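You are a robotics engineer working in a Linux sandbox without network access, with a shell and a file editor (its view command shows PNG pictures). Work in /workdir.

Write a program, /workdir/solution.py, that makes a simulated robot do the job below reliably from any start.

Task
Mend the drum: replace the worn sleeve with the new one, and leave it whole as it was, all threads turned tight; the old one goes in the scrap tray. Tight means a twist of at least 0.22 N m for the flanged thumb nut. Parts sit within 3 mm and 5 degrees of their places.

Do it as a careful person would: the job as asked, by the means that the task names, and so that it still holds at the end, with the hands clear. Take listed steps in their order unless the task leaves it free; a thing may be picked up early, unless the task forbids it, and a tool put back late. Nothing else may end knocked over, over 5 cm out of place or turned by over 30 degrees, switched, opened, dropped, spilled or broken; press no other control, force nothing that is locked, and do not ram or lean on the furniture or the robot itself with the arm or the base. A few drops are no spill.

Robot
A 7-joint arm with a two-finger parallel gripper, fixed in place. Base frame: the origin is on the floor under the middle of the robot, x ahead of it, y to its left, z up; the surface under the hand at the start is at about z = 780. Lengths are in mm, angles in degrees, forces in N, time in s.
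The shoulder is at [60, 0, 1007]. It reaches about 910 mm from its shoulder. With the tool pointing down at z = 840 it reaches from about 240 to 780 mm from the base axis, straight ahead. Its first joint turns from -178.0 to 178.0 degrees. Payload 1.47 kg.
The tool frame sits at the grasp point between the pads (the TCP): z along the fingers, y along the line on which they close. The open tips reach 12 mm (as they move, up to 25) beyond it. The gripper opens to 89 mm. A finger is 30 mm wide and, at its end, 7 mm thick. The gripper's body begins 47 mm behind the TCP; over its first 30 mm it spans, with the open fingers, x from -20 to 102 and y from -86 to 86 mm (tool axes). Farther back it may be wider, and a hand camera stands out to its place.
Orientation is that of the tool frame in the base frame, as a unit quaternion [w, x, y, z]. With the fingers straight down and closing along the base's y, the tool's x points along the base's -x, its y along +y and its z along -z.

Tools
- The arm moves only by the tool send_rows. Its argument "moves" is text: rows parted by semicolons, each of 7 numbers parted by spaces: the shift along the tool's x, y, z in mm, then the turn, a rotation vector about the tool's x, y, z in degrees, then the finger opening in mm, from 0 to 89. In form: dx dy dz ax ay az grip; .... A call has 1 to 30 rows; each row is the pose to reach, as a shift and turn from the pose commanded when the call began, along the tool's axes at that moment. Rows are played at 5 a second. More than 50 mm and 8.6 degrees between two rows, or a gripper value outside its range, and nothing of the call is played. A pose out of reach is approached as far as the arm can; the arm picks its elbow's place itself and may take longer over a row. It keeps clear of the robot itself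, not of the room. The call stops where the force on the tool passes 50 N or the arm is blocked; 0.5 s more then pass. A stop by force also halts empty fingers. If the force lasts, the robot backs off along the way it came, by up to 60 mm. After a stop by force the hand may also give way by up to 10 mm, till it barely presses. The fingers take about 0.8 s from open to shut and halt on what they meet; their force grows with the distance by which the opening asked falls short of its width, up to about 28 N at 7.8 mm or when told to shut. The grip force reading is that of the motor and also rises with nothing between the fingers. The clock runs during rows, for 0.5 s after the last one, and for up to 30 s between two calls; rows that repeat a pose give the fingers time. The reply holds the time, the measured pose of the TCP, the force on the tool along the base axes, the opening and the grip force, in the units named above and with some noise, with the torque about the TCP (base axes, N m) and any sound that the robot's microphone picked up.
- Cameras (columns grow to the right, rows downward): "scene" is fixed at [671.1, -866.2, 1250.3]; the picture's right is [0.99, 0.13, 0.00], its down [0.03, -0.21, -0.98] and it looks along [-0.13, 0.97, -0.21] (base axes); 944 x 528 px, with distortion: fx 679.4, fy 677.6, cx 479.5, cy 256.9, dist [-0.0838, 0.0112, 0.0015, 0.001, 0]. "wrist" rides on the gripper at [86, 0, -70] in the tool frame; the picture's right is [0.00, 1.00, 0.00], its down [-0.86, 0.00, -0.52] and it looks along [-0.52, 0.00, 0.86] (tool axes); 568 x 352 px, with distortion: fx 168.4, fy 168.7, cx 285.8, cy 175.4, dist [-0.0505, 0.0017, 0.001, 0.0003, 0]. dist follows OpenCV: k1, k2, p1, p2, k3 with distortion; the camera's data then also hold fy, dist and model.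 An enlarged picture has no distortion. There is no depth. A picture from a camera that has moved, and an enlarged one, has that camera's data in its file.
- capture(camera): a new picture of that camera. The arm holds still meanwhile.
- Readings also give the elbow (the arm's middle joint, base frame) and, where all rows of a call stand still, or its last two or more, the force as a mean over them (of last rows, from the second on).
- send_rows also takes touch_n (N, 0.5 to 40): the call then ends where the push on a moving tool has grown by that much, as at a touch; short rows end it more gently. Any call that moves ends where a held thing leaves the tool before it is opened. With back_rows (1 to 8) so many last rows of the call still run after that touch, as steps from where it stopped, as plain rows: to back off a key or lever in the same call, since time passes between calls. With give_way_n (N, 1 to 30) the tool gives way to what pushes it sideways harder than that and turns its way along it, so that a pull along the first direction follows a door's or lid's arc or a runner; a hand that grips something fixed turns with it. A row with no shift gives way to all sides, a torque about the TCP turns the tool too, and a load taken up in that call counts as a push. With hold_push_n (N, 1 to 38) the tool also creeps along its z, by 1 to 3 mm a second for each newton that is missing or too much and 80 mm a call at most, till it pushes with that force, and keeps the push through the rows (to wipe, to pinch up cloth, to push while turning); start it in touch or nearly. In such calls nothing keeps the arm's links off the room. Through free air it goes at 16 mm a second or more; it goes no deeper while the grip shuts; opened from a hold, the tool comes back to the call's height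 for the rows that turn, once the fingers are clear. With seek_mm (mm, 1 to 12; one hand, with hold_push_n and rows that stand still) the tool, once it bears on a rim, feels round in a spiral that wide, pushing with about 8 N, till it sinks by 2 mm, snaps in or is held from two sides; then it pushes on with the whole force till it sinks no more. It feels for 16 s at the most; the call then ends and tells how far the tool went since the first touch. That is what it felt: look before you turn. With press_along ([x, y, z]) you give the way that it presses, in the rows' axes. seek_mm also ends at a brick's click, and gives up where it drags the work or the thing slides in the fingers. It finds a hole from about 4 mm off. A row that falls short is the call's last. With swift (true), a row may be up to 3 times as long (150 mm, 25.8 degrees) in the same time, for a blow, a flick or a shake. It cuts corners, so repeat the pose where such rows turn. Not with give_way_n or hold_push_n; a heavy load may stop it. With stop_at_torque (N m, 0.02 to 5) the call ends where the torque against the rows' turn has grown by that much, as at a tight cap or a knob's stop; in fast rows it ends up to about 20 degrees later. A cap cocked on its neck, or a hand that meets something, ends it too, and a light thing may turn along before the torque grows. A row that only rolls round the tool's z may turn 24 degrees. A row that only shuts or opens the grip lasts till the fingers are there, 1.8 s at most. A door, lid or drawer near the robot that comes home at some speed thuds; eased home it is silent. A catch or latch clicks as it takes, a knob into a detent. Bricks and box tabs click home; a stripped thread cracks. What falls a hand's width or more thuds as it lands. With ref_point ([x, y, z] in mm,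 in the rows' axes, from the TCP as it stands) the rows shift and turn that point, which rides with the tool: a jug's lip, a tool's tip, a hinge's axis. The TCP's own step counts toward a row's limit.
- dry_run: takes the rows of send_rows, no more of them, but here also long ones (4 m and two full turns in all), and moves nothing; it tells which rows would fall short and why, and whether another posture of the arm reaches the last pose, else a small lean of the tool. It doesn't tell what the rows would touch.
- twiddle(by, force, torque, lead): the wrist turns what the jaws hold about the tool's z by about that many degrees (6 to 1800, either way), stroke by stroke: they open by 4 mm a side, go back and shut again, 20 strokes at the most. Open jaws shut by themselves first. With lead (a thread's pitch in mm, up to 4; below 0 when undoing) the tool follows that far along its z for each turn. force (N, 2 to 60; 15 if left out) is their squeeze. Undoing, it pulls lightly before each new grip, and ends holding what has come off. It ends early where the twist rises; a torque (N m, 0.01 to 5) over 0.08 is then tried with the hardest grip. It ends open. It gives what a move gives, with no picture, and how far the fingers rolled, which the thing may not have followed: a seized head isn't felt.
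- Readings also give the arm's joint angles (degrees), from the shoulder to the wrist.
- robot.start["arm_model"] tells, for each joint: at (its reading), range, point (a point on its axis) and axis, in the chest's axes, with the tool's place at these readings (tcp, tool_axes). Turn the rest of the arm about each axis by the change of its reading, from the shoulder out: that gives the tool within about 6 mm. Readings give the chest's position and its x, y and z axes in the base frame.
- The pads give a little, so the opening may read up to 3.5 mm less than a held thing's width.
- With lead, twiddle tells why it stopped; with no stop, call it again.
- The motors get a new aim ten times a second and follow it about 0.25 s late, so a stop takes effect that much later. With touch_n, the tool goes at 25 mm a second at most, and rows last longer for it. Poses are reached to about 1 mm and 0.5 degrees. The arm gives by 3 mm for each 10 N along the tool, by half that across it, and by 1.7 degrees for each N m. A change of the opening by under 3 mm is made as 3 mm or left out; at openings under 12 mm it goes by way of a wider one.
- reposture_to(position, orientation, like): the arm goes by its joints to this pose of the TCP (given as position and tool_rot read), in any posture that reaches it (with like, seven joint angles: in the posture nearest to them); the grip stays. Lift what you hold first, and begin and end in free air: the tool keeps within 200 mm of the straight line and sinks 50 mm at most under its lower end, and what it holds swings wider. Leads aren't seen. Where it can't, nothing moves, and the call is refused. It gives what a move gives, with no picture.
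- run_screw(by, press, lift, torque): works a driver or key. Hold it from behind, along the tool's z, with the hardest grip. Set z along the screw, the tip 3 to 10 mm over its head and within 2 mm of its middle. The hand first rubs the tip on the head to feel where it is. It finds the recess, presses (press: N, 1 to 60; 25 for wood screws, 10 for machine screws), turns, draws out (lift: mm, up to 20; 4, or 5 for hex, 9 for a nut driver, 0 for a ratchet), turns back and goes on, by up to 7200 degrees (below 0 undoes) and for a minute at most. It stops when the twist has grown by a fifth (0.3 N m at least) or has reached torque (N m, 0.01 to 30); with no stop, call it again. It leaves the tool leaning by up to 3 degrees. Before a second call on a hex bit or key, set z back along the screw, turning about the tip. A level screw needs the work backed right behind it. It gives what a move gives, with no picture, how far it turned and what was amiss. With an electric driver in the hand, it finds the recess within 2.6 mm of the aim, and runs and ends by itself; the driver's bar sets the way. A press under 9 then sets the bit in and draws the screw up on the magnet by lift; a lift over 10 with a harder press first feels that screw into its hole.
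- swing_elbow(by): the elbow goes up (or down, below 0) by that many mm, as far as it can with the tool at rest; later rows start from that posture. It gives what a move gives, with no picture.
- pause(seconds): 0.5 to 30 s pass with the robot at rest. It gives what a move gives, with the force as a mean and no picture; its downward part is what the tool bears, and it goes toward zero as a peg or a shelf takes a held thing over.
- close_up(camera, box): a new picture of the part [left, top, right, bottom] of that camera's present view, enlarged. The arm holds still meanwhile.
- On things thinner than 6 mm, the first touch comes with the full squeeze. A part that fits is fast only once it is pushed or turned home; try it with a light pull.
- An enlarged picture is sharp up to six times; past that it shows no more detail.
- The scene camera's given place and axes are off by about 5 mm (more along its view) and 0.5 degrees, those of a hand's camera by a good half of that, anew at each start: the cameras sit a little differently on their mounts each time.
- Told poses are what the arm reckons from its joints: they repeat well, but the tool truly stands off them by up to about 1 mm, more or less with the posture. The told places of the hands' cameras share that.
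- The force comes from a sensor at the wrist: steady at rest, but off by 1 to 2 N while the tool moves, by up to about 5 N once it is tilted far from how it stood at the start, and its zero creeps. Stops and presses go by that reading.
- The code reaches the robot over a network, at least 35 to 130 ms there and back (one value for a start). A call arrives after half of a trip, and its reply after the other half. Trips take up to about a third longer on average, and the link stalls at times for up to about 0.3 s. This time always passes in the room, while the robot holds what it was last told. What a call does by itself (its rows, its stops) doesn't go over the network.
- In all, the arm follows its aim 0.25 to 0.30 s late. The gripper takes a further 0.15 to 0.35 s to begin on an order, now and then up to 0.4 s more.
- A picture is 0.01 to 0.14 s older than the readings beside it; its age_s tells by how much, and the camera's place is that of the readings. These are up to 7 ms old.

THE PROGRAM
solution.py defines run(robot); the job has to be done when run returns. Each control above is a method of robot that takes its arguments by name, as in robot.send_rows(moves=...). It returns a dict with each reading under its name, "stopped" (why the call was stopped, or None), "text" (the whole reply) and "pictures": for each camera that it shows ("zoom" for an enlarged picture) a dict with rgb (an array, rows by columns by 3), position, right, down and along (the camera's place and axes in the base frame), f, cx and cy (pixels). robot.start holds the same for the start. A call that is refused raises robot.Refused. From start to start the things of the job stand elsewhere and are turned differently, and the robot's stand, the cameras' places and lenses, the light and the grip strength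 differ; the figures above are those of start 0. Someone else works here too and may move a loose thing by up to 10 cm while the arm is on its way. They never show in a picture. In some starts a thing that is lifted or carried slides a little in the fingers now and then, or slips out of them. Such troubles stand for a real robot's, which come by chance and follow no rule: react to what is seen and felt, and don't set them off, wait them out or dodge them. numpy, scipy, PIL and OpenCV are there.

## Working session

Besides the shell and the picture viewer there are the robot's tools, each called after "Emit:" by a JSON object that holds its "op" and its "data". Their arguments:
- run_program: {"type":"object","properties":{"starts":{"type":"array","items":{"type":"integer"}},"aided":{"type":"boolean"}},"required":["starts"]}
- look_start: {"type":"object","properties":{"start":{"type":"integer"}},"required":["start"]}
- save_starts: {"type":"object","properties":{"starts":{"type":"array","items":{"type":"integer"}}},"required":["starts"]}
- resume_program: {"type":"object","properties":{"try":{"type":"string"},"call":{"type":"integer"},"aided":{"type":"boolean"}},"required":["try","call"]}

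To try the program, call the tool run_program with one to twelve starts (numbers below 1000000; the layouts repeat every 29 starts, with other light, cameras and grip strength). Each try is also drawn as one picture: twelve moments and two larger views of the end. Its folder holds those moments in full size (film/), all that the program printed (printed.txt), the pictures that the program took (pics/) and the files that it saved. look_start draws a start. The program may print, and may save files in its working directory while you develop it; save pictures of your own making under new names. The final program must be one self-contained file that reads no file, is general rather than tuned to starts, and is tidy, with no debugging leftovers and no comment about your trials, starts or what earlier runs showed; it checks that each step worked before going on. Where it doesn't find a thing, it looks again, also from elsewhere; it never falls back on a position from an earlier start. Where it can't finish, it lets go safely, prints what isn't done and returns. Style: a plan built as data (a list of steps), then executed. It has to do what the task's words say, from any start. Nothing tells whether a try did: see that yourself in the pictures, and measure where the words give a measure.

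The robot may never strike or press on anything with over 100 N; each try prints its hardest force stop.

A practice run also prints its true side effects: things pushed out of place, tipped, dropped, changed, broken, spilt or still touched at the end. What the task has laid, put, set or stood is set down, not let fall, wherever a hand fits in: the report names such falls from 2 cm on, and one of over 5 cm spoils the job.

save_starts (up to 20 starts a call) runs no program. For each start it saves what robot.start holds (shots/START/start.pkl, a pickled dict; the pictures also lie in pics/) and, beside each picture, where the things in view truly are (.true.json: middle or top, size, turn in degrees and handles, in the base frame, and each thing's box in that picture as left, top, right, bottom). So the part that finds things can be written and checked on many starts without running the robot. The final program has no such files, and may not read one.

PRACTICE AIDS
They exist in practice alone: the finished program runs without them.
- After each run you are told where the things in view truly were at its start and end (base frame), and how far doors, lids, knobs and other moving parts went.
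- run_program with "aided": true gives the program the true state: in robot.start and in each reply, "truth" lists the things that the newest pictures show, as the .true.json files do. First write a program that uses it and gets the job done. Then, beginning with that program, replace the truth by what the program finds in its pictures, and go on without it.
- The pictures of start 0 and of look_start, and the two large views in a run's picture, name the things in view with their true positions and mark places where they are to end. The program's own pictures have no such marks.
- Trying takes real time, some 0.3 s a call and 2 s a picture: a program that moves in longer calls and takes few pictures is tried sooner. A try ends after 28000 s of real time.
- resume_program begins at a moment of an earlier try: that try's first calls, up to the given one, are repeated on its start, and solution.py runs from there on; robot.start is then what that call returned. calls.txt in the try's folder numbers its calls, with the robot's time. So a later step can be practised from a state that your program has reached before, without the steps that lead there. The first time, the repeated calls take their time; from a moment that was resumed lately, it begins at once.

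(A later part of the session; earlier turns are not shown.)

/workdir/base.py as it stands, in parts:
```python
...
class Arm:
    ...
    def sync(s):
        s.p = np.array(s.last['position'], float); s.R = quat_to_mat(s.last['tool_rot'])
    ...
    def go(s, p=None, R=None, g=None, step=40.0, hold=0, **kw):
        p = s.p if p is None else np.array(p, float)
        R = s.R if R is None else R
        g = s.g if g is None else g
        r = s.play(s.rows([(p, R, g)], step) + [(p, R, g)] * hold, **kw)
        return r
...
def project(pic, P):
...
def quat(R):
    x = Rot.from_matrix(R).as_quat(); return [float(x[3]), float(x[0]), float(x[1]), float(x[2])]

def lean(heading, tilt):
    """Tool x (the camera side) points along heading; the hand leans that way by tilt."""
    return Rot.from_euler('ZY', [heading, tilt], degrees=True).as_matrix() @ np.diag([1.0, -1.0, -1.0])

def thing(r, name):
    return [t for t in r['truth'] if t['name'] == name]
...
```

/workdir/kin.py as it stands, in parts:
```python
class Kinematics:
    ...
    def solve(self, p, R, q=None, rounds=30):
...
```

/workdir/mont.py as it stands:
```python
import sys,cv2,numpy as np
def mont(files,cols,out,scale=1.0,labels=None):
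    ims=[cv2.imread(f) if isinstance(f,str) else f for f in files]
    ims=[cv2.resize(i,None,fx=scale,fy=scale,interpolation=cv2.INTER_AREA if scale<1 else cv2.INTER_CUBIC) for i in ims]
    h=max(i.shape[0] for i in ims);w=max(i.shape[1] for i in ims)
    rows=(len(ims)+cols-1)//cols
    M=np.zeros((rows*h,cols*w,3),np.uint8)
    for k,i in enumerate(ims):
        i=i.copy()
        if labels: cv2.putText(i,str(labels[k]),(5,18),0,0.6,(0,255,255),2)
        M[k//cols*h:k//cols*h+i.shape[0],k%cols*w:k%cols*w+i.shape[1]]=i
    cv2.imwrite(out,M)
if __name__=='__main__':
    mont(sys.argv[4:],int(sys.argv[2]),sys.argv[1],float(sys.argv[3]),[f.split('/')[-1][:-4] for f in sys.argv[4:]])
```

Emit:
{"op": "run_program", "data": {"starts": [0,29,58], "aided": true}}

```text
start 0: the program ran to its end; ended at 456 s after 284 calls; force stops 0; side effects: none; picture: runs/007_start0/film.png
truly, at the start (base frame, mm): arbor block middle [596.0, 297.0, 867.0], turned -47.0 degrees; new sleeve middle [718.0, 167.0, 796.0], turned -43.0 degrees; spacer ring middle [596.0, 297.0, 848.0], turned -47.0 degrees; blue sleeve middle [596.0, 297.0, 870.0], turned -47.0 degrees; spacer ring middle [596.0, 297.0, 892.0], turned -47.0 degrees; yellow sleeve middle [596.0, 297.0, 914.0], turned -47.0 degrees; flanged thumb nut middle [596.0, 297.0, 940.0], turned -47.0 degrees; worn sleeve middle [596.0, 297.0, 826.0], turned -47.0 degrees; scrap top [452.0, 398.0, 784.0], turned -63.0 degrees
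truly, at the end (base frame, mm): arbor block middle [596.0, 297.0, 867.0], turned -47.0 degrees; new sleeve middle [596.0, 297.0, 826.0], turned -138.0 degrees; spacer ring middle [596.0, 297.0, 848.0], turned -56.0 degrees; blue sleeve middle [596.0, 297.0, 870.0], turned -52.0 degrees; spacer ring middle [596.0, 297.0, 892.0], turned -49.0 degrees; yellow sleeve middle [596.0, 297.0, 914.0], turned -47.0 degrees; flanged thumb nut middle [596.0, 297.0, 940.0], turned 131.0 degrees; worn sleeve middle [452.0, 398.0, 800.0], turned -48.0 degrees; scrap top [452.0, 398.0, 784.0], turned -63.0 degrees; wooden holder middle [509.0, 141.0, 859.0], turned -45.0 degrees; leaflet middle [768.0, 391.0, 913.0], turned -43.0 degrees; scrap tray middle [452.0, 398.0, 797.0], turned -63.0 degrees

start 29: the program ran to its end; ended at 461 s after 285 calls; force stops 0; side effects: none; picture: runs/007_start29/film.png
truly, at the start (base frame, mm): arbor block middle [596.0, 297.0, 867.0], turned -47.0 degrees; new sleeve middle [718.0, 167.0, 796.0], turned -43.0 degrees; spacer ring middle [596.0, 297.0, 848.0], turned -47.0 degrees; blue sleeve middle [596.0, 297.0, 870.0], turned -47.0 degrees; spacer ring middle [596.0, 297.0, 892.0], turned -47.0 degrees; yellow sleeve middle [596.0, 297.0, 914.0], turned -47.0 degrees; flanged thumb nut middle [596.0, 297.0, 940.0], turned -47.0 degrees; worn sleeve middle [596.0, 297.0, 826.0], turned -47.0 degrees; scrap top [452.0, 398.0, 784.0], turned -63.0 degrees
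truly, at the end (base frame, mm): arbor block middle [596.0, 297.0, 867.0], turned -47.0 degrees; new sleeve middle [596.0, 297.0, 826.0], turned -135.0 degrees; spacer ring middle [596.0, 297.0, 848.0], turned -53.0 degrees; blue sleeve middle [595.0, 298.0, 870.0], turned -49.0 degrees; spacer ring middle [595.0, 298.0, 892.0], turned -49.0 degrees; yellow sleeve middle [596.0, 297.0, 914.0], turned -48.0 degrees; flanged thumb nut middle [596.0, 297.0, 940.0], turned 132.0 degrees; worn sleeve middle [452.0, 398.0, 800.0], turned -48.0 degrees; scrap top [452.0, 398.0, 784.0], turned -63.0 degrees; wooden holder middle [509.0, 142.0, 859.0], turned -45.0 degrees; leaflet middle [767.0, 392.0, 913.0], turned -43.0 degrees; scrap tray middle [452.0, 398.0, 797.0], turned -63.0 degrees

start 58: the program ran to its end; ended at 478 s after 282 calls; force stops 0; side effects: none; picture: runs/007_start58/film.png
truly, at the start (base frame, mm): arbor block middle [596.0, 297.0, 867.0], turned -47.0 degrees; new sleeve middle [718.0, 167.0, 796.0], turned -43.0 degrees; spacer ring middle [596.0, 297.0, 848.0], turned -47.0 degrees; blue sleeve middle [596.0, 297.0, 870.0], turned -47.0 degrees; spacer ring middle [596.0, 297.0, 892.0], turned -47.0 degrees; yellow sleeve middle [596.0, 297.0, 914.0], turned -47.0 degrees; flanged thumb nut middle [596.0, 297.0, 940.0], turned -47.0 degrees; worn sleeve middle [596.0, 297.0, 826.0], turned -47.0 degrees; scrap top [452.0, 398.0, 784.0], turned -63.0 degrees
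truly, at the end (base frame, mm): arbor block middle [596.0, 297.0, 867.0], turned -47.0 degrees; new sleeve middle [596.0, 297.0, 826.0], turned -126.0 degrees; spacer ring middle [596.0, 297.0, 848.0], turned -50.0 degrees; blue sleeve middle [596.0, 297.0, 870.0], turned -47.0 degrees; spacer ring middle [596.0, 297.0, 892.0], turned -48.0 degrees; yellow sleeve middle [596.0, 297.0, 914.0], turned -49.0 degrees; flanged thumb nut middle [596.0, 297.0, 940.0], turned 131.0 degrees; worn sleeve middle [452.0, 398.0, 800.0], turned -47.0 degrees; scrap top [452.0, 398.0, 784.0], turned -63.0 degrees; wooden holder middle [509.0, 141.0, 859.0], turned -45.0 degrees; leaflet middle [768.0, 391.0, 913.0], turned -43.0 degrees; scrap tray middle [452.0, 398.0, 797.0], turned -63.0 degrees; long plinth middle [798.0, 614.0, 860.0], turned -26.0 degrees; long plinth middle [801.0, 612.0, 828.0], turned -28.0 degrees
```

```bash
cd /workdir; sed -e 's/ j \[.*//' -e 's/stop None//' runs/007_start0/log.txt | cut -c1-220 | awk 'NR<16 || NR>45' | head -150
```

```text
rep t 4.7 cmd [ 595.9  296.9 1099.5] pos [595.9, 296.9, 1099.5] F [-0.2, -0.1, 0.0] T [0.02, -0.04, 0.0] w 88.8 0.2 
above t 6.4 cmd [596. 297. 990.] pos [596.0, 296.7, 990.2] F [-0.3, 0.2, -0.2] T [-0.04, -0.05, 0.0] w 60.0 0.1 
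cal t 8.3 cmd [596. 297. 990.] pos [596.0, 297.1, 990.6] F [0.1, -0.1, 0.2] T [0.01, 0.0, 0.0] w 60.0 0.0 
cal t 11.4 cmd [596. 297. 990.] pos [596.4, 296.7, 990.7] F [-0.3, 0.0, 0.0] T [0.01, -0.03, -0.01] w 60.0 0.0 
at t 12.6 cmd [596. 297. 961.] pos [595.7, 296.8, 961.4] F [-0.2, 0.2, 0.2] T [-0.02, -0.02, 0.0] w 46.0 0.1 
grip t 13.9 cmd [596. 297. 961.] pos [595.9, 296.6, 961.4] F [-0.6, -0.3, 0.3] T [0.01, -0.14, -0.03] w 32.8 22.8 
undo t 16.9 cmd [596.  297.  961.8] pos [595.9, 296.9, 961.8] F [0.4, 2.3, 0.0] T [0.08, 0.02, -0.03] w 32.8 22.5 
      flanged thumb nut [596.0, 297.0, 941.0] -136.0 0
      arbor block [596.0, 297.0, 867.0] -47.0 0
back t 21.1 cmd [596.  297.  961.8] pos [596.4, 296.3, 962.5] F [0.2, -0.2, -0.1] T [0.02, 0.02, 0.0] w 46.0 0.0 
grip t 22.9 cmd [596.  297.  961.8] pos [595.9, 296.7, 961.9] F [0.1, -0.1, -0.1] T [0.03, 0.05, -0.03] w 32.5 26.8 
undo t 25.9 cmd [596.  297.  962.5] pos [595.7, 297.0, 962.4] F [0.2, 2.2, 0.2] T [-0.13, 0.08, 0.01] w 31.2 24.7 
      flanged thumb nut [596.0, 297.0, 942.0] 142.0 0
      arbor block [596.0, 297.0, 867.0] -47.0 0
back t 30.1 cmd [596.  297.  962.5] pos [596.5, 295.7, 963.0] F [-0.1, -0.3, 0.1] T [0.04, -0.02, 0.0] w 46.0 0.1 
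grip t 86.2 cmd [596. 297. 967.] pos [596.1, 296.4, 967.7] F [-0.2, -0.2, 0.0] T [0.03, -0.02, 0.0] w 31.2 25.2 
undo t 89.2 cmd [596.  297.  967.8] pos [595.9, 297.2, 967.7] F [0.0, -0.1, -0.1] T [0.02, -0.02, 0.0] w 31.2 24.9 
      flanged thumb nut [597.0, 297.0, 947.0] -129.0 0
      arbor block [596.0, 297.0, 867.0] -47.0 0
back t 93.4 cmd [596.  297.  967.8] pos [596.9, 296.1, 968.5] F [0.1, -0.3, 0.0] T [0.05, 0.0, 0.01] w 46.0 0.0 
grip t 95.3 cmd [596.  297.  967.8] pos [596.4, 296.6, 968.6] F [-0.1, 0.0, -0.1] T [0.02, -0.03, 0.01] w 31.2 24.9 
undo t 98.2 cmd [596.  297.  968.5] pos [596.2, 296.7, 968.8] F [0.1, 0.4, 0.2] T [0.01, -0.01, 0.0] w 31.2 25.7 
      flanged thumb nut [596.0, 297.0, 947.0] 141.0 0
      arbor block [596.0, 297.0, 867.0] -47.0 0
pull t 99.6 cmd [596.  297.  972.5] pos [595.8, 296.7, 973.2] F [-0.1, -0.3, -1.3] T [0.04, -0.02, 0.0] w 31.2 24.9 
lifted t 101.4 cmd [ 596.   297.  1002.5] pos [596.0, 296.3, 1003.3] F [-0.1, -0.2, -1.7] T [0.03, -0.03, 0.0] w 31.2 24.9 
      flanged thumb nut [596.0, 296.0, 982.0] 141.0 0
over spot t 104.9 cmd [424.3 240.4 820. ] pos [424.1, 240.0, 821.6] F [0.0, -0.4, -1.6] T [0.06, -0.01, 0.01] w 31.2 24.7 
down t 107.3 cmd [424.5 240.3 811.4] pos [424.5, 240.3, 811.4] F [-0.4, -0.5, 0.6] T [0.04, -0.02, 0.01] w 31.2 25.1 stop stopped in row 9: the force on the tool changed by as much as was asked; the commanded pose now li
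      flanged thumb nut [424.0, 240.0, 790.0] 112.0 0
over yellow sleeve t 112.5 cmd [ 590.   299.2 1007.7] pos [589.7, 298.8, 1007.6] F [-0.2, -0.2, -0.1] T [0.02, -0.04, 0.03] w 66.0 0.0 
at t 114.3 cmd [590.  299.2 933.7] pos [589.7, 298.6, 933.3] F [0.0, -0.2, 0.0] T [0.03, -0.01, 0.02] w 66.0 0.1 
grip t 115.6 cmd [590.  299.2 933.7] pos [589.6, 298.7, 933.6] F [-0.1, 0.1, 0.1] T [-0.02, -0.04, 0.01] w 47.5 24.5 
lifted t 119.2 cmd [ 590.   299.2 1000.7] pos [589.5, 298.5, 1000.6] F [-0.2, -0.1, -1.0] T [0.02, -0.05, 0.02] w 47.5 24.9 
      yellow sleeve [596.0, 296.0, 981.0] -47.0 0
      arbor block [596.0, 297.0, 867.0] -47.0 0
over spot t 123.7 cmd [326.3 292.1 823.7] pos [326.0, 292.7, 822.9] F [-0.1, 0.0, -0.9] T [0.0, -0.03, 0.01] w 47.5 25.0 
down t 125.9 cmd [326.1 292.2 815.6] pos [326.1, 292.2, 815.6] F [-0.2, 0.3, 0.0] T [-0.02, -0.04, 0.0] w 47.5 24.6 stop stopped in row 8: the force on the tool changed by as much as was asked; the commanded pose now lie
open t 127.0 cmd [326.1 292.2 815.6] pos [326.1, 292.2, 815.6] F [0.0, -0.1, -0.1] T [0.02, -0.02, 0.02] w 66.0 0.0 
      yellow sleeve [333.0, 290.0, 796.0] -47.0 0
over spacer ring t 131.2 cmd [ 590.   299.2 1007.7] pos [590.9, 298.5, 1006.8] F [-0.1, -0.1, -0.1] T [0.01, -0.03, 0.01] w 66.0 0.1 
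at t 133.5 cmd [590.  299.2 915.7] pos [589.9, 298.9, 915.1] F [0.0, -0.1, 0.0] T [0.02, -0.01, 0.01] w 66.0 0.0 
grip t 135.0 cmd [590.  299.2 915.7] pos [589.9, 298.7, 915.3] F [-0.1, 0.0, 0.1] T [0.0, 0.0, 0.0] w 39.2 27.9 
lifted t 138.9 cmd [590.  299.2 994.7] pos [590.2, 298.6, 994.3] F [0.0, 0.0, -0.5] T [0.0, -0.02, 0.0] w 39.2 27.9 
      spacer ring [596.0, 297.0, 848.0] -47.0 0
      spacer ring [597.0, 296.0, 971.0] -47.0 0
      arbor block [596.0, 297.0, 867.0] -47.0 0
over spot t 144.0 cmd [262.7 355.7 817.7] pos [262.4, 355.6, 817.7] F [-0.1, 0.0, -0.3] T [0.0, -0.01, 0.0] w 39.2 28.0 
down t 146.2 cmd [262.6 355.7 809.3] pos [262.6, 355.7, 809.3] F [-0.1, 0.1, 0.3] T [0.01, 0.0, 0.01] w 39.2 28.5 stop stopped in row 8: the force on the tool changed by as much as was asked; the commanded pose now lies 
open t 147.6 cmd [262.6 355.7 809.3] pos [262.6, 355.7, 809.3] F [0.0, 0.0, 0.2] T [0.01, 0.01, 0.01] w 66.5 0.0 
      spacer ring [596.0, 297.0, 848.0] -47.0 0
      spacer ring [269.0, 353.0, 786.0] -48.0 0
over blue sleeve t 152.0 cmd [ 590.   299.2 1007.7] pos [589.8, 297.6, 1007.6] F [-0.1, 0.1, 0.1] T [-0.01, -0.01, 0.0] w 66.5 0.1 
at t 154.5 cmd [590.  299.2 889.7] pos [589.8, 298.6, 889.6] F [0.0, 0.1, 0.2] T [0.01, 0.0, -0.01] w 66.5 0.0 
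grip t 155.9 cmd [590.  299.2 889.7] pos [589.6, 299.0, 890.1] F [-0.1, 0.6, 1.0] T [0.0, 0.0, -0.01] w 47.5 24.6 
lifted t 162.0 cmd [ 590.   299.2 1000.7] pos [589.3, 298.4, 1001.3] F [0.1, -0.1, -0.3] T [0.03, 0.02, 0.01] w 47.5 24.0 
      blue sleeve [596.0, 296.0, 981.0] -47.0 0
      arbor block [596.0, 297.0, 867.0] -47.0 0
over spot t 167.4 cmd [312.2 179.  823.7] pos [312.4, 178.7, 823.0] F [0.0, -0.2, -0.8] T [0.02, -0.02, 0.02] w 47.5 23.8 
down t 169.4 cmd [312.  179.7 816. ] pos [312.0, 179.7, 816.0] F [-0.5, -0.2, 0.4] T [0.01, 0.0, 0.01] w 47.5 23.7 stop stopped in row 7: the force on the tool changed by as much as was asked; the commanded pose now lies
open t 171.6 cmd [312.  179.7 816. ] pos [312.0, 178.8, 815.2] F [0.1, -0.1, 0.2] T [0.02, 0.02, 0.01] w 66.0 0.0 
      blue sleeve [319.0, 177.0, 796.0] -47.0 0
over spacer ring t 175.9 cmd [ 590.   299.2 1007.7] pos [590.3, 296.7, 1007.5] F [0.2, 0.0, 0.1] T [0.02, 0.02, -0.01] w 66.0 0.1 
at t 178.7 cmd [590.  299.2 871.7] pos [589.9, 297.4, 871.5] F [-0.3, -0.1, 0.0] T [0.01, -0.04, 0.01] w 66.0 0.1 
grip t 180.2 cmd [590.  299.2 871.7] pos [589.8, 298.3, 872.2] F [1.0, 1.9, 2.0] T [-0.04, -0.1, 0.04] w 38.8 27.6 
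lifted t 186.5 cmd [590.  299.2 994.7] pos [590.4, 296.5, 994.8] F [0.0, -0.1, -0.7] T [0.0, -0.04, 0.01] w 38.0 25.8 
      spacer ring [596.0, 295.0, 971.0] -55.0 1
      spacer ring [269.0, 353.0, 786.0] -48.0 0
      arbor block [596.0, 297.0, 867.0] -47.0 0
over spot t 191.3 cmd [248.5 242.6 817.7] pos [248.4, 242.3, 817.0] F [-0.1, 0.1, -0.3] T [0.0, -0.01, 0.01] w 38.0 25.8 
down t 193.2 cmd [248.8 242.2 810.2] pos [248.8, 242.2, 810.2] F [0.1, 0.1, 0.2] T [0.0, -0.02, 0.01] w 38.0 26.3 stop stopped in row 7: the force on the tool changed by as much as was asked; the commanded pose now lies 
open t 194.4 cmd [248.8 242.2 810.2] pos [248.8, 242.1, 810.2] F [-0.3, 0.1, 0.1] T [-0.01, -0.03, 0.0] w 66.5 0.1 
      spacer ring [255.0, 240.0, 786.0] -56.0 0
      spacer ring [269.0, 353.0, 786.0] -48.0 0
over worn sleeve t 198.8 cmd [ 590.   299.2 1007.7] pos [590.0, 298.6, 1008.3] F [-0.1, -0.2, 0.0] T [0.02, -0.02, 0.03] w 66.5 0.1 
at t 201.9 cmd [590.  299.2 845.7] pos [589.9, 298.7, 845.8] F [-0.2, -0.1, 0.1] T [0.02, -0.02, 0.02] w 66.5 0.0 
grip t 203.3 cmd [590.  299.2 845.7] pos [589.8, 298.8, 846.0] F [-0.7, -0.3, 0.2] T [0.03, -0.04, 0.02] w 47.5 23.7 
lifted t 210.9 cmd [ 590.   299.2 1000.7] pos [590.0, 298.5, 1001.9] F [-0.1, -0.2, -0.8] T [0.03, -0.03, 0.02] w 47.5 24.0 
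      worn sleeve [596.0, 297.0, 982.0] -48.0 0
      arbor block [596.0, 297.0, 867.0] -47.0 0
over spot t 214.9 cmd [446.  400.2 827.7] pos [446.6, 400.2, 828.5] F [0.0, 0.2, -0.7] T [-0.01, -0.01, -0.01] w 47.5 23.8 
down t 217.1 cmd [446.2 400.1 819.9] pos [446.2, 400.1, 819.9] F [-0.3, 0.1, 0.2] T [-0.03, -0.03, -0.01] w 47.5 23.7 stop stopped in row 8: the force on the tool changed by as much as was asked; the commanded pose now l
open t 218.3 cmd [446.2 400.1 819.9] pos [446.3, 400.1, 819.9] F [-0.3, 0.0, -0.1] T [-0.01, -0.05, 0.01] w 65.5 0.0 
      worn sleeve [452.0, 398.0, 800.0] -48.0 0
at new sleeve t 235.1 cmd [716.3 160.8 815.7] pos [716.1, 160.8, 814.4] F [-0.4, -0.3, -0.3] T [0.07, -0.07, -0.02] w 65.5 0.1 
grip t 236.4 cmd [716.3 160.8 815.7] pos [716.2, 160.5, 814.6] F [0.3, -0.9, 0.1] T [0.09, -0.03, 0.0] w 47.5 25.9 
over arbor t 248.7 cmd [ 590.   299.2 1000.7] pos [589.6, 299.5, 1000.2] F [-0.4, -0.1, -0.8] T [0.01, -0.07, 0.02] w 47.5 25.6 
{'name': 'new sleeve', 'centre': [596.0, 298.0, 982.0], 'size': [50.0, 48.0, 32.0], 'yaw': -138.0, 'tilt': 0, 'foot_top_z': [966.0, 998.0]}
threaded t 252.9 cmd [590.  298.2 955.7] pos [590.4, 298.5, 954.9] F [-0.2, 0.0, -0.4] T [0.01, 0.0, 0.0] w 47.5 25.6 
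slid t 258.3 cmd [590.  298.2 850.7] pos [590.0, 298.5, 850.5] F [0.0, 0.0, -0.7] T [0.01, 0.0, 0.0] w 47.5 25.6 
seated t 260.2 cmd [589.7 298.5 844.7] pos [589.7, 298.5, 844.7] F [-0.5, -0.4, 0.3] T [0.03, -0.04, 0.02] w 47.5 26.2 stop stopped in row 6: the force on the tool changed by as much as was asked; the commanded pose now 
      new sleeve [596.0, 297.0, 826.0] -138.0 0
      arbor block [596.0, 297.0, 867.0] -47.0 0
at spacer ring t 270.4 cmd [249.  242.2 809.7] pos [248.1, 242.7, 810.0] F [-0.2, -0.2, 0.2] T [0.03, -0.02, 0.02] w 66.0 0.0 
grip t 271.8 cmd [249.  242.2 809.7] pos [248.1, 242.8, 810.1] F [-0.4, 0.3, 0.3] T [0.01, -0.03, 0.0] w 38.0 25.4 
over arbor t 276.1 cmd [590.  299.2 994.7] pos [590.7, 299.2, 995.0] F [-0.2, 0.1, -0.3] T [0.0, -0.02, 0.0] w 38.0 26.1 
{'name': 'spacer ring', 'centre': [597.0, 297.0, 971.0], 'size': [40.0, 38.0, 12.0], 'yaw': -56.0, 'tilt': 0, 'foot_top_z': [965.0, 977.0]}
threaded t 280.4 cmd [589.  299.2 949.7] pos [589.1, 299.5, 949.4] F [-0.4, 0.1, -0.2] T [0.01, -0.04, 0.01] w 38.0 25.6 
slid t 283.9 cmd [589.  299.2 876.7] pos [589.1, 299.6, 876.5] F [-0.2, -0.3, -0.1] T [0.05, -0.01, 0.04] w 38.0 25.7 
seated t 285.7 cmd [588.8 299.6 871.9] pos [588.8, 299.6, 871.9] F [-0.6, -0.1, 0.9] T [0.02, -0.04, 0.01] w 38.0 25.9 stop stopped in row 6: the force on the tool changed by as much as was asked; the commanded pose now 
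      spacer ring [596.0, 297.0, 848.0] -56.0 0
      spacer ring [269.0, 353.0, 786.0] -48.0 0
      arbor block [596.0, 297.0, 867.0] -47.0 0
at blue sleeve t 295.5 cmd [313.  179.2 815.7] pos [313.1, 180.2, 815.1] F [-0.1, 0.1, 0.2] T [0.0, -0.01, 0.01] w 66.0 0.0 
grip t 296.9 cmd [313.  179.2 815.7] pos [312.9, 180.2, 815.3] F [-0.9, -0.2, 1.1] T [-0.03, -0.04, 0.0] w 47.5 23.6 
over arbor t 301.1 cmd [ 590.   299.2 1000.7] pos [590.2, 298.6, 1000.3] F [-0.3, -0.1, -0.6] T [0.02, -0.03, 0.02] w 47.5 25.0 
{'name': 'blue sleeve', 'centre': [596.0, 296.0, 981.0], 'size': [50.0, 48.0, 32.0], 'yaw': -48.0, 'tilt': 0, 'foot_top_z': [965.0, 997.0]}
threaded t 305.5 cmd [590.1 299.6 960.5] pos [590.1, 299.6, 960.5] F [-0.6, 0.0, -0.6] T [0.0, -0.04, 0.01] w 47.5 24.6 stop stopped in row 14: the force on the tool changed by as much as was asked; the commanded pose no
slid t 308.8 cmd [590.  300.2 894.7] pos [590.2, 299.6, 896.0] F [-1.0, -3.3, 1.6] T [-0.02, -0.02, -0.01] w 47.5 23.8 
seated t 310.2 cmd [589.9 299.7 892. ] pos [589.9, 299.7, 892.0] F [-0.3, -1.1, -1.4] T [0.01, -0.01, 0.0] w 47.5 24.1 stop stopped in row 4: the force on the tool changed by as much as was asked; the commanded pose now 
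      blue sleeve [597.0, 297.0, 870.0] -51.0 0
      arbor block [596.0, 297.0, 867.0] -47.0 0
at spacer ring t 321.2 cmd [263.  355.2 809.7] pos [262.8, 356.1, 810.1] F [-0.4, 0.0, -0.1] T [-0.01, -0.06, 0.01] w 66.0 0.0 
grip t 322.8 cmd [263.  355.2 809.7] pos [262.8, 356.2, 810.2] F [0.0, 0.3, 0.1] T [-0.01, -0.02, 0.0] w 39.2 28.0 
over arbor t 327.1 cmd [590.  299.2 994.7] pos [590.1, 299.5, 995.5] F [-0.3, 0.1, -0.3] T [-0.01, -0.04, 0.0] w 39.2 27.3 
{'name': 'spacer ring', 'centre': [596.0, 298.0, 971.0], 'size': [40.0, 38.0, 12.0], 'yaw': -48.0, 'tilt': 0, 'foot_top_z': [965.0, 977.0]}
threaded t 331.4 cmd [590.  298.2 949.7] pos [589.2, 299.3, 950.3] F [-0.4, 0.1, -0.2] T [0.01, -0.03, 0.0] w 39.2 28.0 
slid t 333.2 cmd [590.  298.2 920.7] pos [589.6, 299.0, 921.6] F [-0.5, 0.2, -0.3] T [-0.01, -0.06, 0.0] w 39.2 28.0 
seated t 335.0 cmd [590.1 298.8 916.1] pos [590.1, 298.8, 916.1] F [-0.1, 0.2, 0.7] T [-0.04, -0.07, 0.0] w 39.2 27.9 stop stopped in row 6: the force on the tool changed by as much as was asked; the commanded pose now l
      spacer ring [596.0, 297.0, 848.0] -56.0 0
      spacer ring [596.0, 297.0, 892.0] -48.0 0
      arbor block [596.0, 297.0, 867.0] -47.0 0
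at yellow sleeve t 343.9 cmd [327.  292.2 815.7] pos [327.0, 293.3, 815.2] F [-0.4, 0.0, 0.1] T [0.0, -0.04, 0.02] w 66.5 0.1 
grip t 345.3 cmd [327.  292.2 815.7] pos [326.9, 293.2, 815.4] F [-0.7, -0.3, 0.3] T [0.0, -0.05, 0.01] w 47.5 24.5 
over arbor t 349.3 cmd [ 590.   299.2 1000.7] pos [590.1, 298.9, 1000.4] F [-0.4, 0.2, -0.7] T [-0.02, -0.04, 0.0] w 47.5 24.3 
{'name': 'yellow sleeve', 'centre': [596.0, 297.0, 981.0], 'size': [50.0, 48.0, 32.0], 'yaw': -47.0, 'tilt': 0, 'foot_top_z': [965.0, 997.0]}
threaded t 353.5 cmd [590.  299.2 955.7] pos [590.0, 299.7, 956.3] F [-0.1, 0.1, -0.5] T [-0.03, -0.01, -0.02] w 47.5 23.7 
slid t 354.9 cmd [590.  299.2 938.7] pos [590.0, 299.6, 938.7] F [-0.5, -0.1, -0.6] T [0.02, -0.04, 0.03] w 47.5 24.1 
seated t 356.8 cmd [590.1 299.6 933.6] pos [590.1, 299.6, 933.6] F [0.1, 0.2, 0.5] T [-0.02, -0.05, 0.0] w 47.5 24.1 stop stopped in row 6: the force on the tool changed by as much as was asked; the commanded pose now li
      yellow sleeve [597.0, 297.0, 914.0] -47.0 0
      arbor block [596.0, 297.0, 867.0] -47.0 0
grip nut t 366.2 cmd [424. 240. 811.] pos [422.8, 239.8, 811.1] F [-0.4, 0.0, 0.1] T [0.02, -0.07, 0.0] w 31.2 24.8 
{'name': 'flanged thumb nut', 'centre': [597.0, 296.0, 970.0], 'size': [42.0, 40.0, 20.0], 'yaw': 142.0, 'tilt': 0, 'foot_top_z': [960.0, 980.0]}
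nut on t 375.6 cmd [595.5 297.2 968.5] pos [595.5, 297.2, 968.5] F [0.2, -0.7, -0.4] T [-0.04, -0.06, 0.0] w 31.2 25.3 stop stopped in row 16: the force on the tool changed by as much as was asked; the commanded pose now
      flanged thumb nut [596.0, 297.0, 947.0] 141.0 0
screw t 379.1 cmd [595.5 297.2 967.8] pos [595.8, 296.2, 967.5] F [2.0, -2.6, -1.7] T [0.03, -0.06, 0.03] w 31.2 24.8 
      flanged thumb nut [596.0, 297.0, 946.0] -129.0 0
      arbor block [596.0, 297.0, 867.0] -47.0 0
grip t 386.0 cmd [596.  297.  967.8] pos [594.7, 296.9, 968.1] F [-0.5, -0.5, 0.1] T [0.01, -0.09, -0.01] w 31.2 28.0 
screw t 389.4 cmd [596. 297. 967.] pos [595.6, 295.7, 967.1] F [-1.3, -3.2, 0.9] T [-0.01, -0.04, 0.03] w 31.2 27.6 
      flanged thumb nut [596.0, 297.0, 945.0] -39.0 0
      arbor block [596.0, 297.0, 867.0] -47.0 0
grip t 396.2 cmd [596. 297. 967.] pos [595.0, 297.3, 967.4] F [-0.9, -2.4, 0.4] T [-0.01, -0.06, 0.01] w 31.5 27.8 
screw t 399.6 cmd [596.  297.  966.2] pos [595.7, 296.1, 966.3] F [1.8, -2.6, 0.2] T [0.04, -0.05, 0.03] w 31.2 27.2 
      flanged thumb nut [596.0, 297.0, 945.0] 51.0 0
      arbor block [596.0, 297.0, 867.0] -47.0 0
grip t 406.8 cmd [596.  297.  966.2] pos [594.8, 297.2, 965.8] F [-0.5, -0.4, 0.2] T [0.0, -0.09, -0.01] w 31.2 27.2 
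screw t 409.8 cmd [596.  297.  965.5] pos [595.5, 295.7, 964.9] F [-1.2, -3.7, 0.1] T [0.06, -0.06, 0.04] w 31.2 27.8 
      flanged thumb nut [596.0, 297.0, 944.0] 141.0 0
      arbor block [596.0, 297.0, 867.0] -47.0 0
```

```bash
cd /workdir && sed -e 's/ j \[.*//' -e 's/stop None//' runs/007_start0/log.txt | grep -v -e "^{" -e arbor -e ^chest -e ^elbow | cut -c1-330 | tail -36; for s in 29 58; do echo == $s; grep -e ^pull -e ^tight -e "^screw.*stopped" -e "^thread.*stopped" -e "^slid.*stopped" -e "^lifted.*stopped" runs/007_start$s/log.txt | sed -e 's/ j \[.*//' | cut -c1-150; done; grep -m1 ^down runs/007_start0/log.txt
python3 - <<'E'
import pickle
from mont import mont
S=pickle.load(open('/workdir/runs/007_start0/shots.pkl','rb'))
print([(i,s['tag']) for i,s in enumerate(S)])
I=[0,3,4,5,6,7,8,9,10,11,12,13,14,25,27,29,31,32,34,35]
mont([S[i]['pic']['rgb'][...,::-1].copy() for i in I],5,'/workdir/v/a.jpg',0.7,[S[i]['tag'] for i in I])
E
```

```text
screw t 389.4 cmd [596. 297. 967.] pos [595.6, 295.7, 967.1] F [-1.3, -3.2, 0.9] T [-0.01, -0.04, 0.03] w 31.2 27.6 
      flanged thumb nut [596.0, 297.0, 945.0] -39.0 0
grip t 396.2 cmd [596. 297. 967.] pos [595.0, 297.3, 967.4] F [-0.9, -2.4, 0.4] T [-0.01, -0.06, 0.01] w 31.5 27.8 
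screw t 399.6 cmd [596.  297.  966.2] pos [595.7, 296.1, 966.3] F [1.8, -2.6, 0.2] T [0.04, -0.05, 0.03] w 31.2 27.2 
      flanged thumb nut [596.0, 297.0, 945.0] 51.0 0
grip t 406.8 cmd [596.  297.  966.2] pos [594.8, 297.2, 965.8] F [-0.5, -0.4, 0.2] T [0.0, -0.09, -0.01] w 31.2 27.2 
screw t 409.8 cmd [596.  297.  965.5] pos [595.5, 295.7, 964.9] F [-1.2, -3.7, 0.1] T [0.06, -0.06, 0.04] w 31.2 27.8 
      flanged thumb nut [596.0, 297.0, 944.0] 141.0 0
grip t 416.8 cmd [596.  297.  965.5] pos [595.2, 297.2, 965.4] F [-1.4, -2.5, 0.1] T [-0.01, -0.11, 0.01] w 31.2 27.6 
screw t 419.8 cmd [596.  297.  964.8] pos [595.6, 296.1, 964.3] F [1.8, -2.4, 0.1] T [-0.14, -0.07, 0.01] w 31.2 27.8 
      flanged thumb nut [596.0, 297.0, 943.0] -129.0 0
grip t 426.8 cmd [596.  297.  964.8] pos [595.3, 297.0, 964.5] F [-1.3, -2.4, 0.3] T [-0.01, -0.08, 0.01] w 31.2 27.7 
screw t 429.8 cmd [596. 297. 964.] pos [595.7, 296.3, 963.8] F [-1.0, -3.7, 0.0] T [0.05, -0.12, 0.04] w 31.2 27.9 
      flanged thumb nut [596.0, 297.0, 942.0] -39.0 0
grip t 436.6 cmd [596. 297. 964.] pos [595.3, 297.2, 963.6] F [-1.3, -2.7, 0.5] T [-0.11, -0.04, 0.0] w 31.2 28.0 
screw t 439.6 cmd [596.  297.  963.2] pos [595.8, 296.1, 962.7] F [-0.8, -3.5, 0.1] T [0.01, -0.09, 0.04] w 31.2 27.7 
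      flanged thumb nut [596.0, 297.0, 941.0] 51.0 0
grip t 446.8 cmd [596.  297.  963.2] pos [595.8, 296.9, 962.9] F [-1.8, -3.6, 1.0] T [-0.05, -0.05, -0.01] w 31.5 27.3 
screw t 450.1 cmd [595.7 296.4 961.9] pos [595.7, 296.4, 961.9] F [-0.3, -1.5, 0.3] T [-0.08, 0.12, -0.08] w 31.2 27.8 stop stopped in row 12: the torque grew by the amount asked; the commanded pose is now the measured one
      flanged thumb nut [596.0, 297.0, 940.0] 142.0 0
clock: 450.1
position: [595.7, 296.4, 961.9]
tool_rot: [0.001, -0.604, 0.797, 0.0]
ft_force: [-0.3, -1.5, 0.3]
wrist_torque: [-0.08, 0.12, -0.08]
gripper_width: 31.2
finger_force: 27.8
joint angles: [41.1, 29.5, -16.6, 79.1, 8.5, 72.6, 129.7]
joints allow a turn about the tool's z of: [50.0, -320.0]
stopped in row 12: the torque grew by the amount asked; the commanded pose is now the measured one
tight t 451.1 cmd [595.7 296.4 961.9] pos [595.6, 296.4, 961.9] F [-0.1, -1.1, 0.0] T [0.05, -0.05, 0.29] w 31.2 27.6 
      flanged thumb nut [596.0, 297.0, 940.0] 139.0 0
tight t 452.0 cmd [595.7 296.4 961.9] pos [595.6, 296.5, 961.9] F [-0.1, -0.7, 0.0] T [0.09, -0.01, 0.36] w 31.2 27.3 
      flanged thumb nut [596.0, 297.0, 940.0] 135.0 0
tight t 453.0 cmd [595.7 296.4 961.9] pos [595.6, 296.5, 961.9] F [-0.3, -0.6, 0.1] T [0.06, -0.14, 0.46] w 31.2 27.5 
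      flanged thumb nut [596.0, 297.0, 940.0] 131.0 0
== 29
pull t 101.6 cmd [596.  297.  972.5] pos [595.4, 298.1, 971.3] F [3.4, -2.3, -2.5] T [0.03, -0.06, 0.0] w 31.3 27.4 stop None
screw t 454.3 cmd [595.8 297.7 962.3] pos [595.8, 297.7, 962.3] F [-1.2, -0.1, 0.6] T [-0.09, -0.04, -0.09] w 31.3 27.7 stop stopped in row 12: the to
tight t 455.3 cmd [595.8 297.7 962.3] pos [595.8, 297.7, 962.3] F [0.3, 0.0, -0.2] T [0.11, -0.15, 0.16] w 31.3 28.4 stop None
tight t 456.3 cmd [595.8 297.7 962.3] pos [595.8, 297.7, 962.3] F [1.1, 0.2, -0.2] T [0.16, -0.06, 0.2] w 31.3 27.5 stop None
tight t 457.3 cmd [595.8 297.7 962.3] pos [595.8, 297.7, 962.3] F [-0.1, -0.7, -0.4] T [0.16, -0.15, 0.25] w 31.3 27.0 stop None
tight t 458.2 cmd [595.8 297.7 962.3] pos [595.9, 297.7, 962.3] F [0.5, -0.7, -0.1] T [0.06, 0.0, 0.46] w 31.3 27.5 stop None
== 58
pull t 107.1 cmd [596.  297.  972.5] pos [595.2, 296.9, 972.4] F [1.1, 0.4, -1.0] T [0.11, 0.01, 0.0] w 31.3 19.4 stop None
lifted t 169.5 cmd [590.2 298.7 895.8] pos [590.2, 298.7, 895.8] F [0.1, 2.4, -2.6] T [0.04, -0.14, 0.02] w 47.6 23.0 stop stopped in row 4: the force
threaded t 267.6 cmd [588.8 300.4 961.3] pos [588.8, 300.4, 961.3] F [-0.7, -0.3, 0.1] T [-0.03, 0.0, 0.0] w 47.6 25.5 stop stopped in row 14: the for
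slid t 268.8 cmd [588.7 300.4 960.8] pos [588.7, 300.4, 960.8] F [-0.4, 0.4, -0.8] T [-0.06, -0.04, -0.04] w 47.6 25.4 stop stopped in row 3: the forc
threaded t 369.1 cmd [589.5 300.2 960.9] pos [589.5, 300.2, 960.9] F [-1.2, 0.0, -0.2] T [-0.06, -0.08, -0.03] w 47.6 24.3 stop stopped in row 14: the
slid t 370.3 cmd [589.2 300.1 960.7] pos [589.2, 300.1, 960.7] F [-1.1, -0.2, -0.3] T [-0.08, -0.04, -0.04] w 47.6 24.3 stop stopped in row 3: the for
screw t 471.2 cmd [595.8 296.2 960.6] pos [595.8, 296.2, 960.6] F [-0.7, -0.7, 1.0] T [-0.15, -0.08, -0.25] w 31.3 22.1 stop stopped in row 12: the to
tight t 472.9 cmd [595.8 296.2 960.6] pos [595.8, 296.2, 960.6] F [1.6, 0.3, 0.4] T [0.12, -0.13, 0.06] w 31.3 27.5 stop None
tight t 474.1 cmd [595.8 296.2 960.6] pos [595.7, 296.2, 960.6] F [-0.3, -1.0, 0.8] T [0.06, -0.12, 0.31] w 31.3 28.0 stop None
tight t 475.1 cmd [595.8 296.2 960.6] pos [595.7, 296.2, 960.5] F [-0.4, -1.3, 0.9] T [0.1, 0.12, 0.46] w 31.3 27.6 stop None
down t 107.3 cmd [424.5 240.3 811.4] pos [424.5, 240.3, 811.4] F [-0.4, -0.5, 0.6] T [0.04, -0.02, 0.01] w 31.2 25.1 stop stopped in row 9: the force on the tool changed by as much as was asked; the commanded pose now lies on the row's line, as far along as the tool got j [10.0, 9.5, 23.2, 135.0, -6.4, 36.6, -96.8] []
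[(0, 'cal'), (1, 'cal'), (2, 'cal'), (3, 'cal'), (4, 'nut held'), (5, 'tip'), (6, 'at yellow sleeve'), (7, 'grip yellow sleeve'), (8, 'held yellow sleeve'), (9, 'parked yellow sleeve'), (10, 'tip'), (11, 'at spacer ring'), (12, 'grip spacer ring'), (13, 'held spacer ring'), (14, 'parked spacer ring'), (15, 'tip'), (16, 'at blue sleeve'), (17, 'grip blue sleeve'), (18, 'held blue sleeve'), (19, 'parked blue sleeve'), (20, 'tip'), (21, 'at spacer ring'), (22, 'grip spacer ring'), (23, 'held spacer ring'), (24, 'parked spacer ring'), (25, 'tip'), (26, 'at worn sleeve'), (27, 'grip worn sleeve'), (28, 'held worn sleeve'), (29, 'parked worn sleeve'), (30, 'wide'), (31, 'before new sleeve'), (32, 'thread new sleeve'), (33, 'wide'), (34, 'before spacer ring'), (35, 'thread spacer ring'), (36, 'wide'), (37, 'before blue sleeve'), (38, 'thread blue sleeve'), (39, 'wide'), (40, 'before spacer ring'), (41, 'thread spacer ring'), (42, 'wide'), (43, 'before yellow sleeve'), (44, 'thread yellow sleeve'), (45, 'before nut'), (46, 'thread nut'), (47, 'nut on')]
```

View /workdir/v/a.jpg

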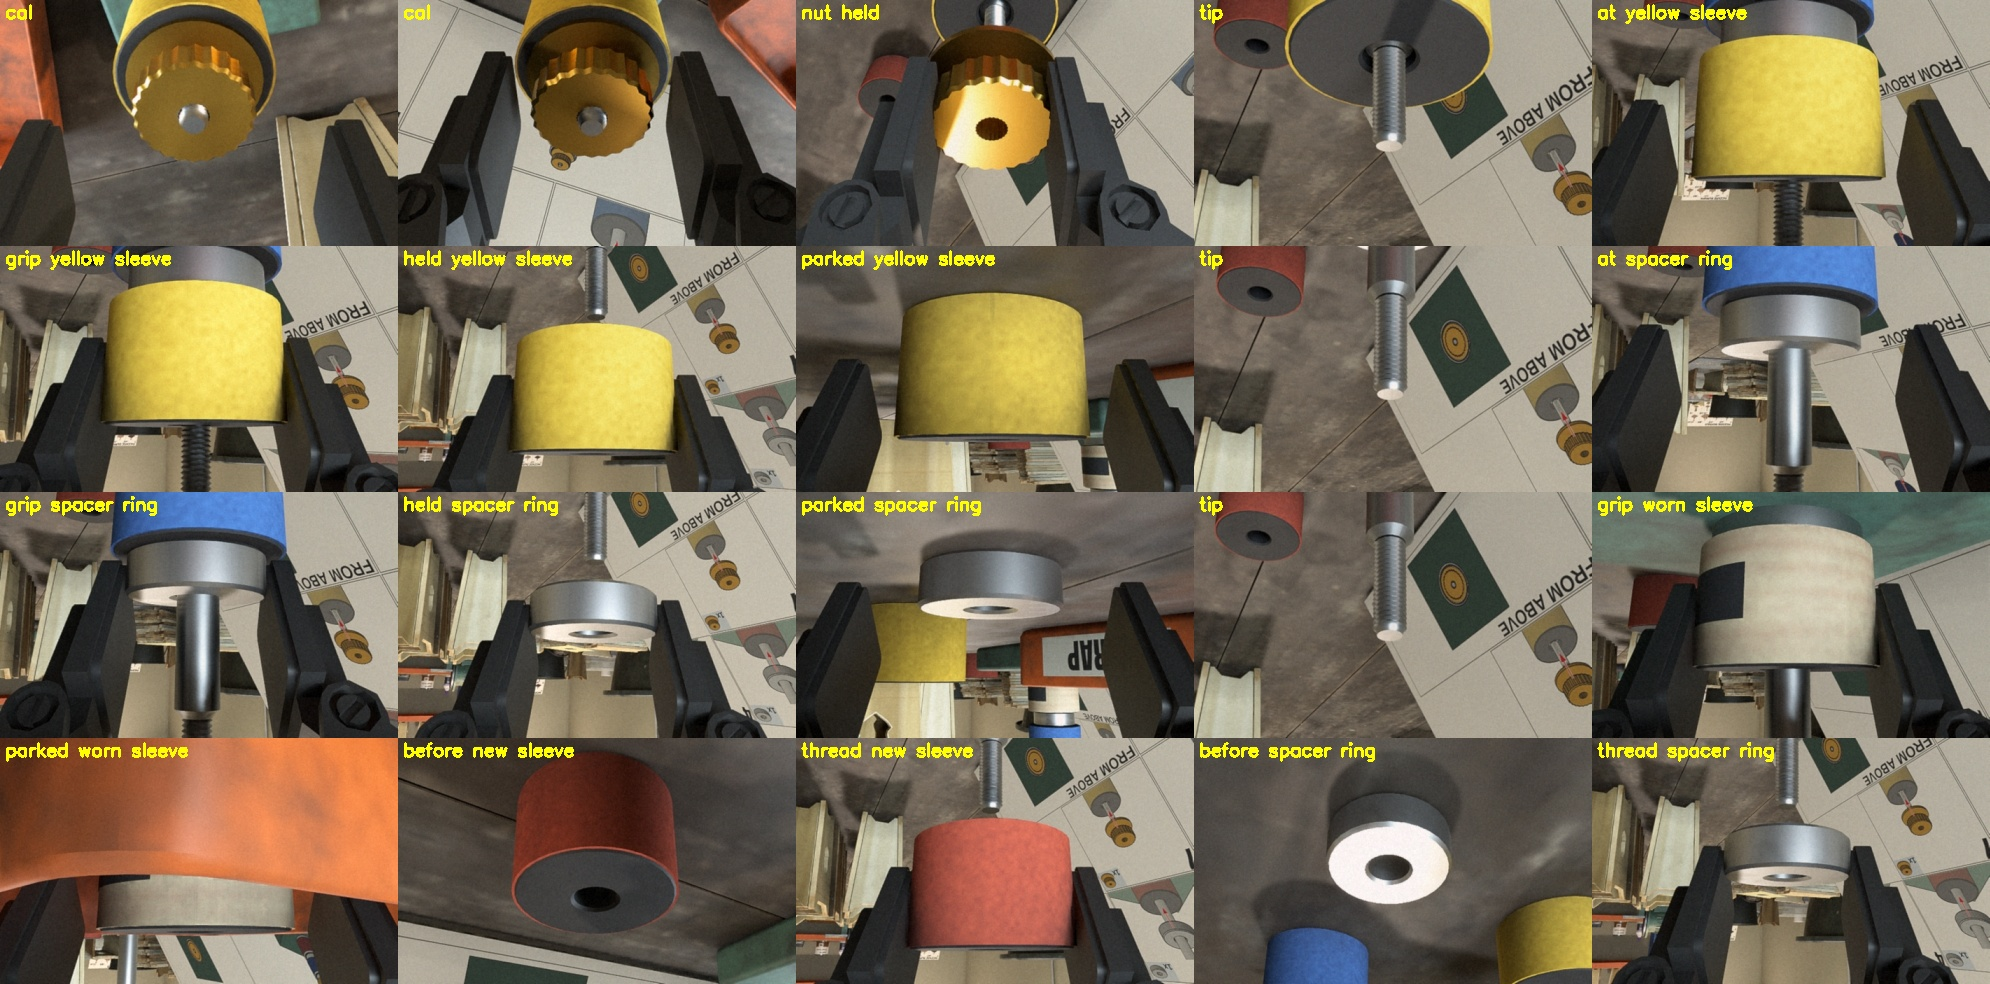

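```bash
cd /workdir && grep -B3 -A6 "^lifted.*stopped" runs/007_start58/log.txt | sed -e 's/ j \[.*//' | cut -c1-150; cat > t6.py <<'E'
def run(robot):
    a = Arm(robot)
    K = Kinematics(robot.start)
    c = np.array(thing(robot.start, 'arbor block')[0]['centre']) * [1, 1, 0]
    Z = np.array([0, 0, 1.])
    S = K.points[0]
    r = np.linalg.norm((c - S)[:2]); az = np.arctan2(c[1] - S[1], c[0] - S[0])
    out = []
    def keep(tag, x, cam):
        out.append(dict(tag=tag, reply={k: v for k, v in a.last.items() if k != 'pictures'}, pic=x['pictures'][cam], truth=x['truth']))
    def snap(tag, P, half):
        cam = a.p + a.R @ [86, 0, -70]
        pic = dict(robot.start['pictures']['wrist'], position=cam, right=a.R[:, 1], down=a.R @ [-.855, 0, -.5186], along=a.R @ [-.5186, 0, .855])
        u, v = project(pic, P); h = half * 168 / ((P - cam) @ pic['along'])
        keep(tag, robot.close_up(camera='wrist', box=[int(max(0, u - h)), int(max(0, v - h)), int(min(567, u + h)), int(min(351, v + h))]), 'zoom')
    j7 = a.last['joint angles'][6]
    n = int(abs(j7) // 23 + 1)
    a.last = robot.send_rows(moves='; '.join('0 0 0 0 0 %.1f 89' % (-j7 * k / n) for k in range(1, n + 1)))
    j = [robot.start['joint angles'][2], a.last['joint angles'][6]]
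    if abs(a.last['joint angles'][2]) > 10:
        a.last = robot.swing_elbow(by=150); j.append(a.last['joint angles'][2])
    a.sync()
    far, near = r + 20, max(370, r - 220)
    for k, (rad, side, tilt) in enumerate([(near, 0, -32), (near, -200, -32), (far, -230, -25), (far, 0, -25), (far, 230, -25), (near, 200, -32)]):
        h = az + side / rad
        R = lean(np.degrees(h), tilt)
        p = np.array([S[0] + rad * np.cos(h), S[1] + rad * np.sin(h), 1220]) - R @ [86, 0, -70]
        q, ok = K.solve(p, R)
        if k == 0:
            try:
                a.last = robot.reposture_to(position=list(p), orientation=quat(R), like=list(q[0])); a.sync()
            except robot.Refused as e:
                print('refused', e); a.go(p, R)
        else:
            a.go(p, R, step=48, hold=1)
        if a.last['stopped']: print(a.last['stopped'])
        keep('survey', robot.capture(camera='wrist'), 'wrist')
    print(j)
    az = np.degrees(az)
    a.go(c + 1100 * Z, lean(az, 0), hold=1); snap('high', c + 900 * Z, 70)
    a.go(c + 1000 * Z, lean(az, 0), hold=1); snap('cal', c + 915 * Z, 55)
    for by in (120, -240):
        n = int(np.ceil(abs(by) / 23))
        a.last = robot.send_rows(moves='; '.join('0 0 0 0 0 %.2f 89' % (-by * min(k, n) / n) for k in range(1, n + 2)))
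        a.R = Rot.from_euler('z', by, degrees=True).as_matrix() @ a.R
        snap('cal', c + 915 * Z, 55)
    a.go(c + 1010 * Z, lean(az - 135, 40), hold=1); snap('lean', c + 925 * Z, 45); keep('wide', robot.capture(camera='wrist'), 'wrist')
    s = np.array(thing(a.last, 'new sleeve')[0]['centre'])
    R = lean(np.degrees(np.arctan2(s[1], s[0] - 60)) - 145, 20)
    a.go(s * [1, 1, 0] + 1010 * Z + 60 * R[:, 0] * [1, 1, 0], R, hold=1); snap('new', s, 60); keep('wide', robot.capture(camera='wrist'), 'wrist')
    pickle.dump(dict(start=robot.start, views=out), open('survey.pkl', 'wb'))
E
cat base.py kin.py t6.py > solution.py
```

```text
over blue sleeve t 163.5 cmd [ 590.   299.2 1007.7] pos [590.7, 297.5, 1006.7] F [-0.8, -0.2, -0.3] T [0.0, -0.1, 0.04] w 66.4 0.1 stop None
at t 166.1 cmd [590.  299.2 889.7] pos [590.1, 298.0, 888.3] F [-0.7, 0.0, -0.3] T [-0.02, -0.11, 0.01] w 66.4 0.0 stop None
grip t 167.7 cmd [590.  299.2 889.7] pos [589.9, 298.7, 888.9] F [-0.4, 2.1, 0.6] T [-0.03, -0.08, -0.01] w 47.6 24.0 stop None
lifted t 169.5 cmd [590.2 298.7 895.8] pos [590.2, 298.7, 895.8] F [0.1, 2.4, -2.6] T [0.04, -0.14, 0.02] w 47.6 23.0 stop stopped in row 4: the force
      blue sleeve [596.0, 296.0, 877.0] -48.0 0
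      arbor block [596.0, 297.0, 867.0] -47.0 0
over spot t 175.9 cmd [312.2 179.  823.7] pos [312.1, 178.0, 825.4] F [-0.6, -0.1, -1.1] T [-0.04, -0.09, 0.01] w 47.6 23.8 stop None
down t 178.4 cmd [312.4 179.  815. ] pos [312.4, 179.0, 815.0] F [-1.6, 0.0, 0.9] T [-0.03, -0.04, 0.01] w 47.6 24.1 stop stopped in row 9: the force 
open t 180.5 cmd [312.4 179.  815. ] pos [311.9, 178.1, 814.0] F [-0.6, 0.1, -0.2] T [-0.02, -0.09, 0.0] w 66.1 0.1 stop None
      blue sleeve [318.0, 177.0, 796.0] -48.0 0
```

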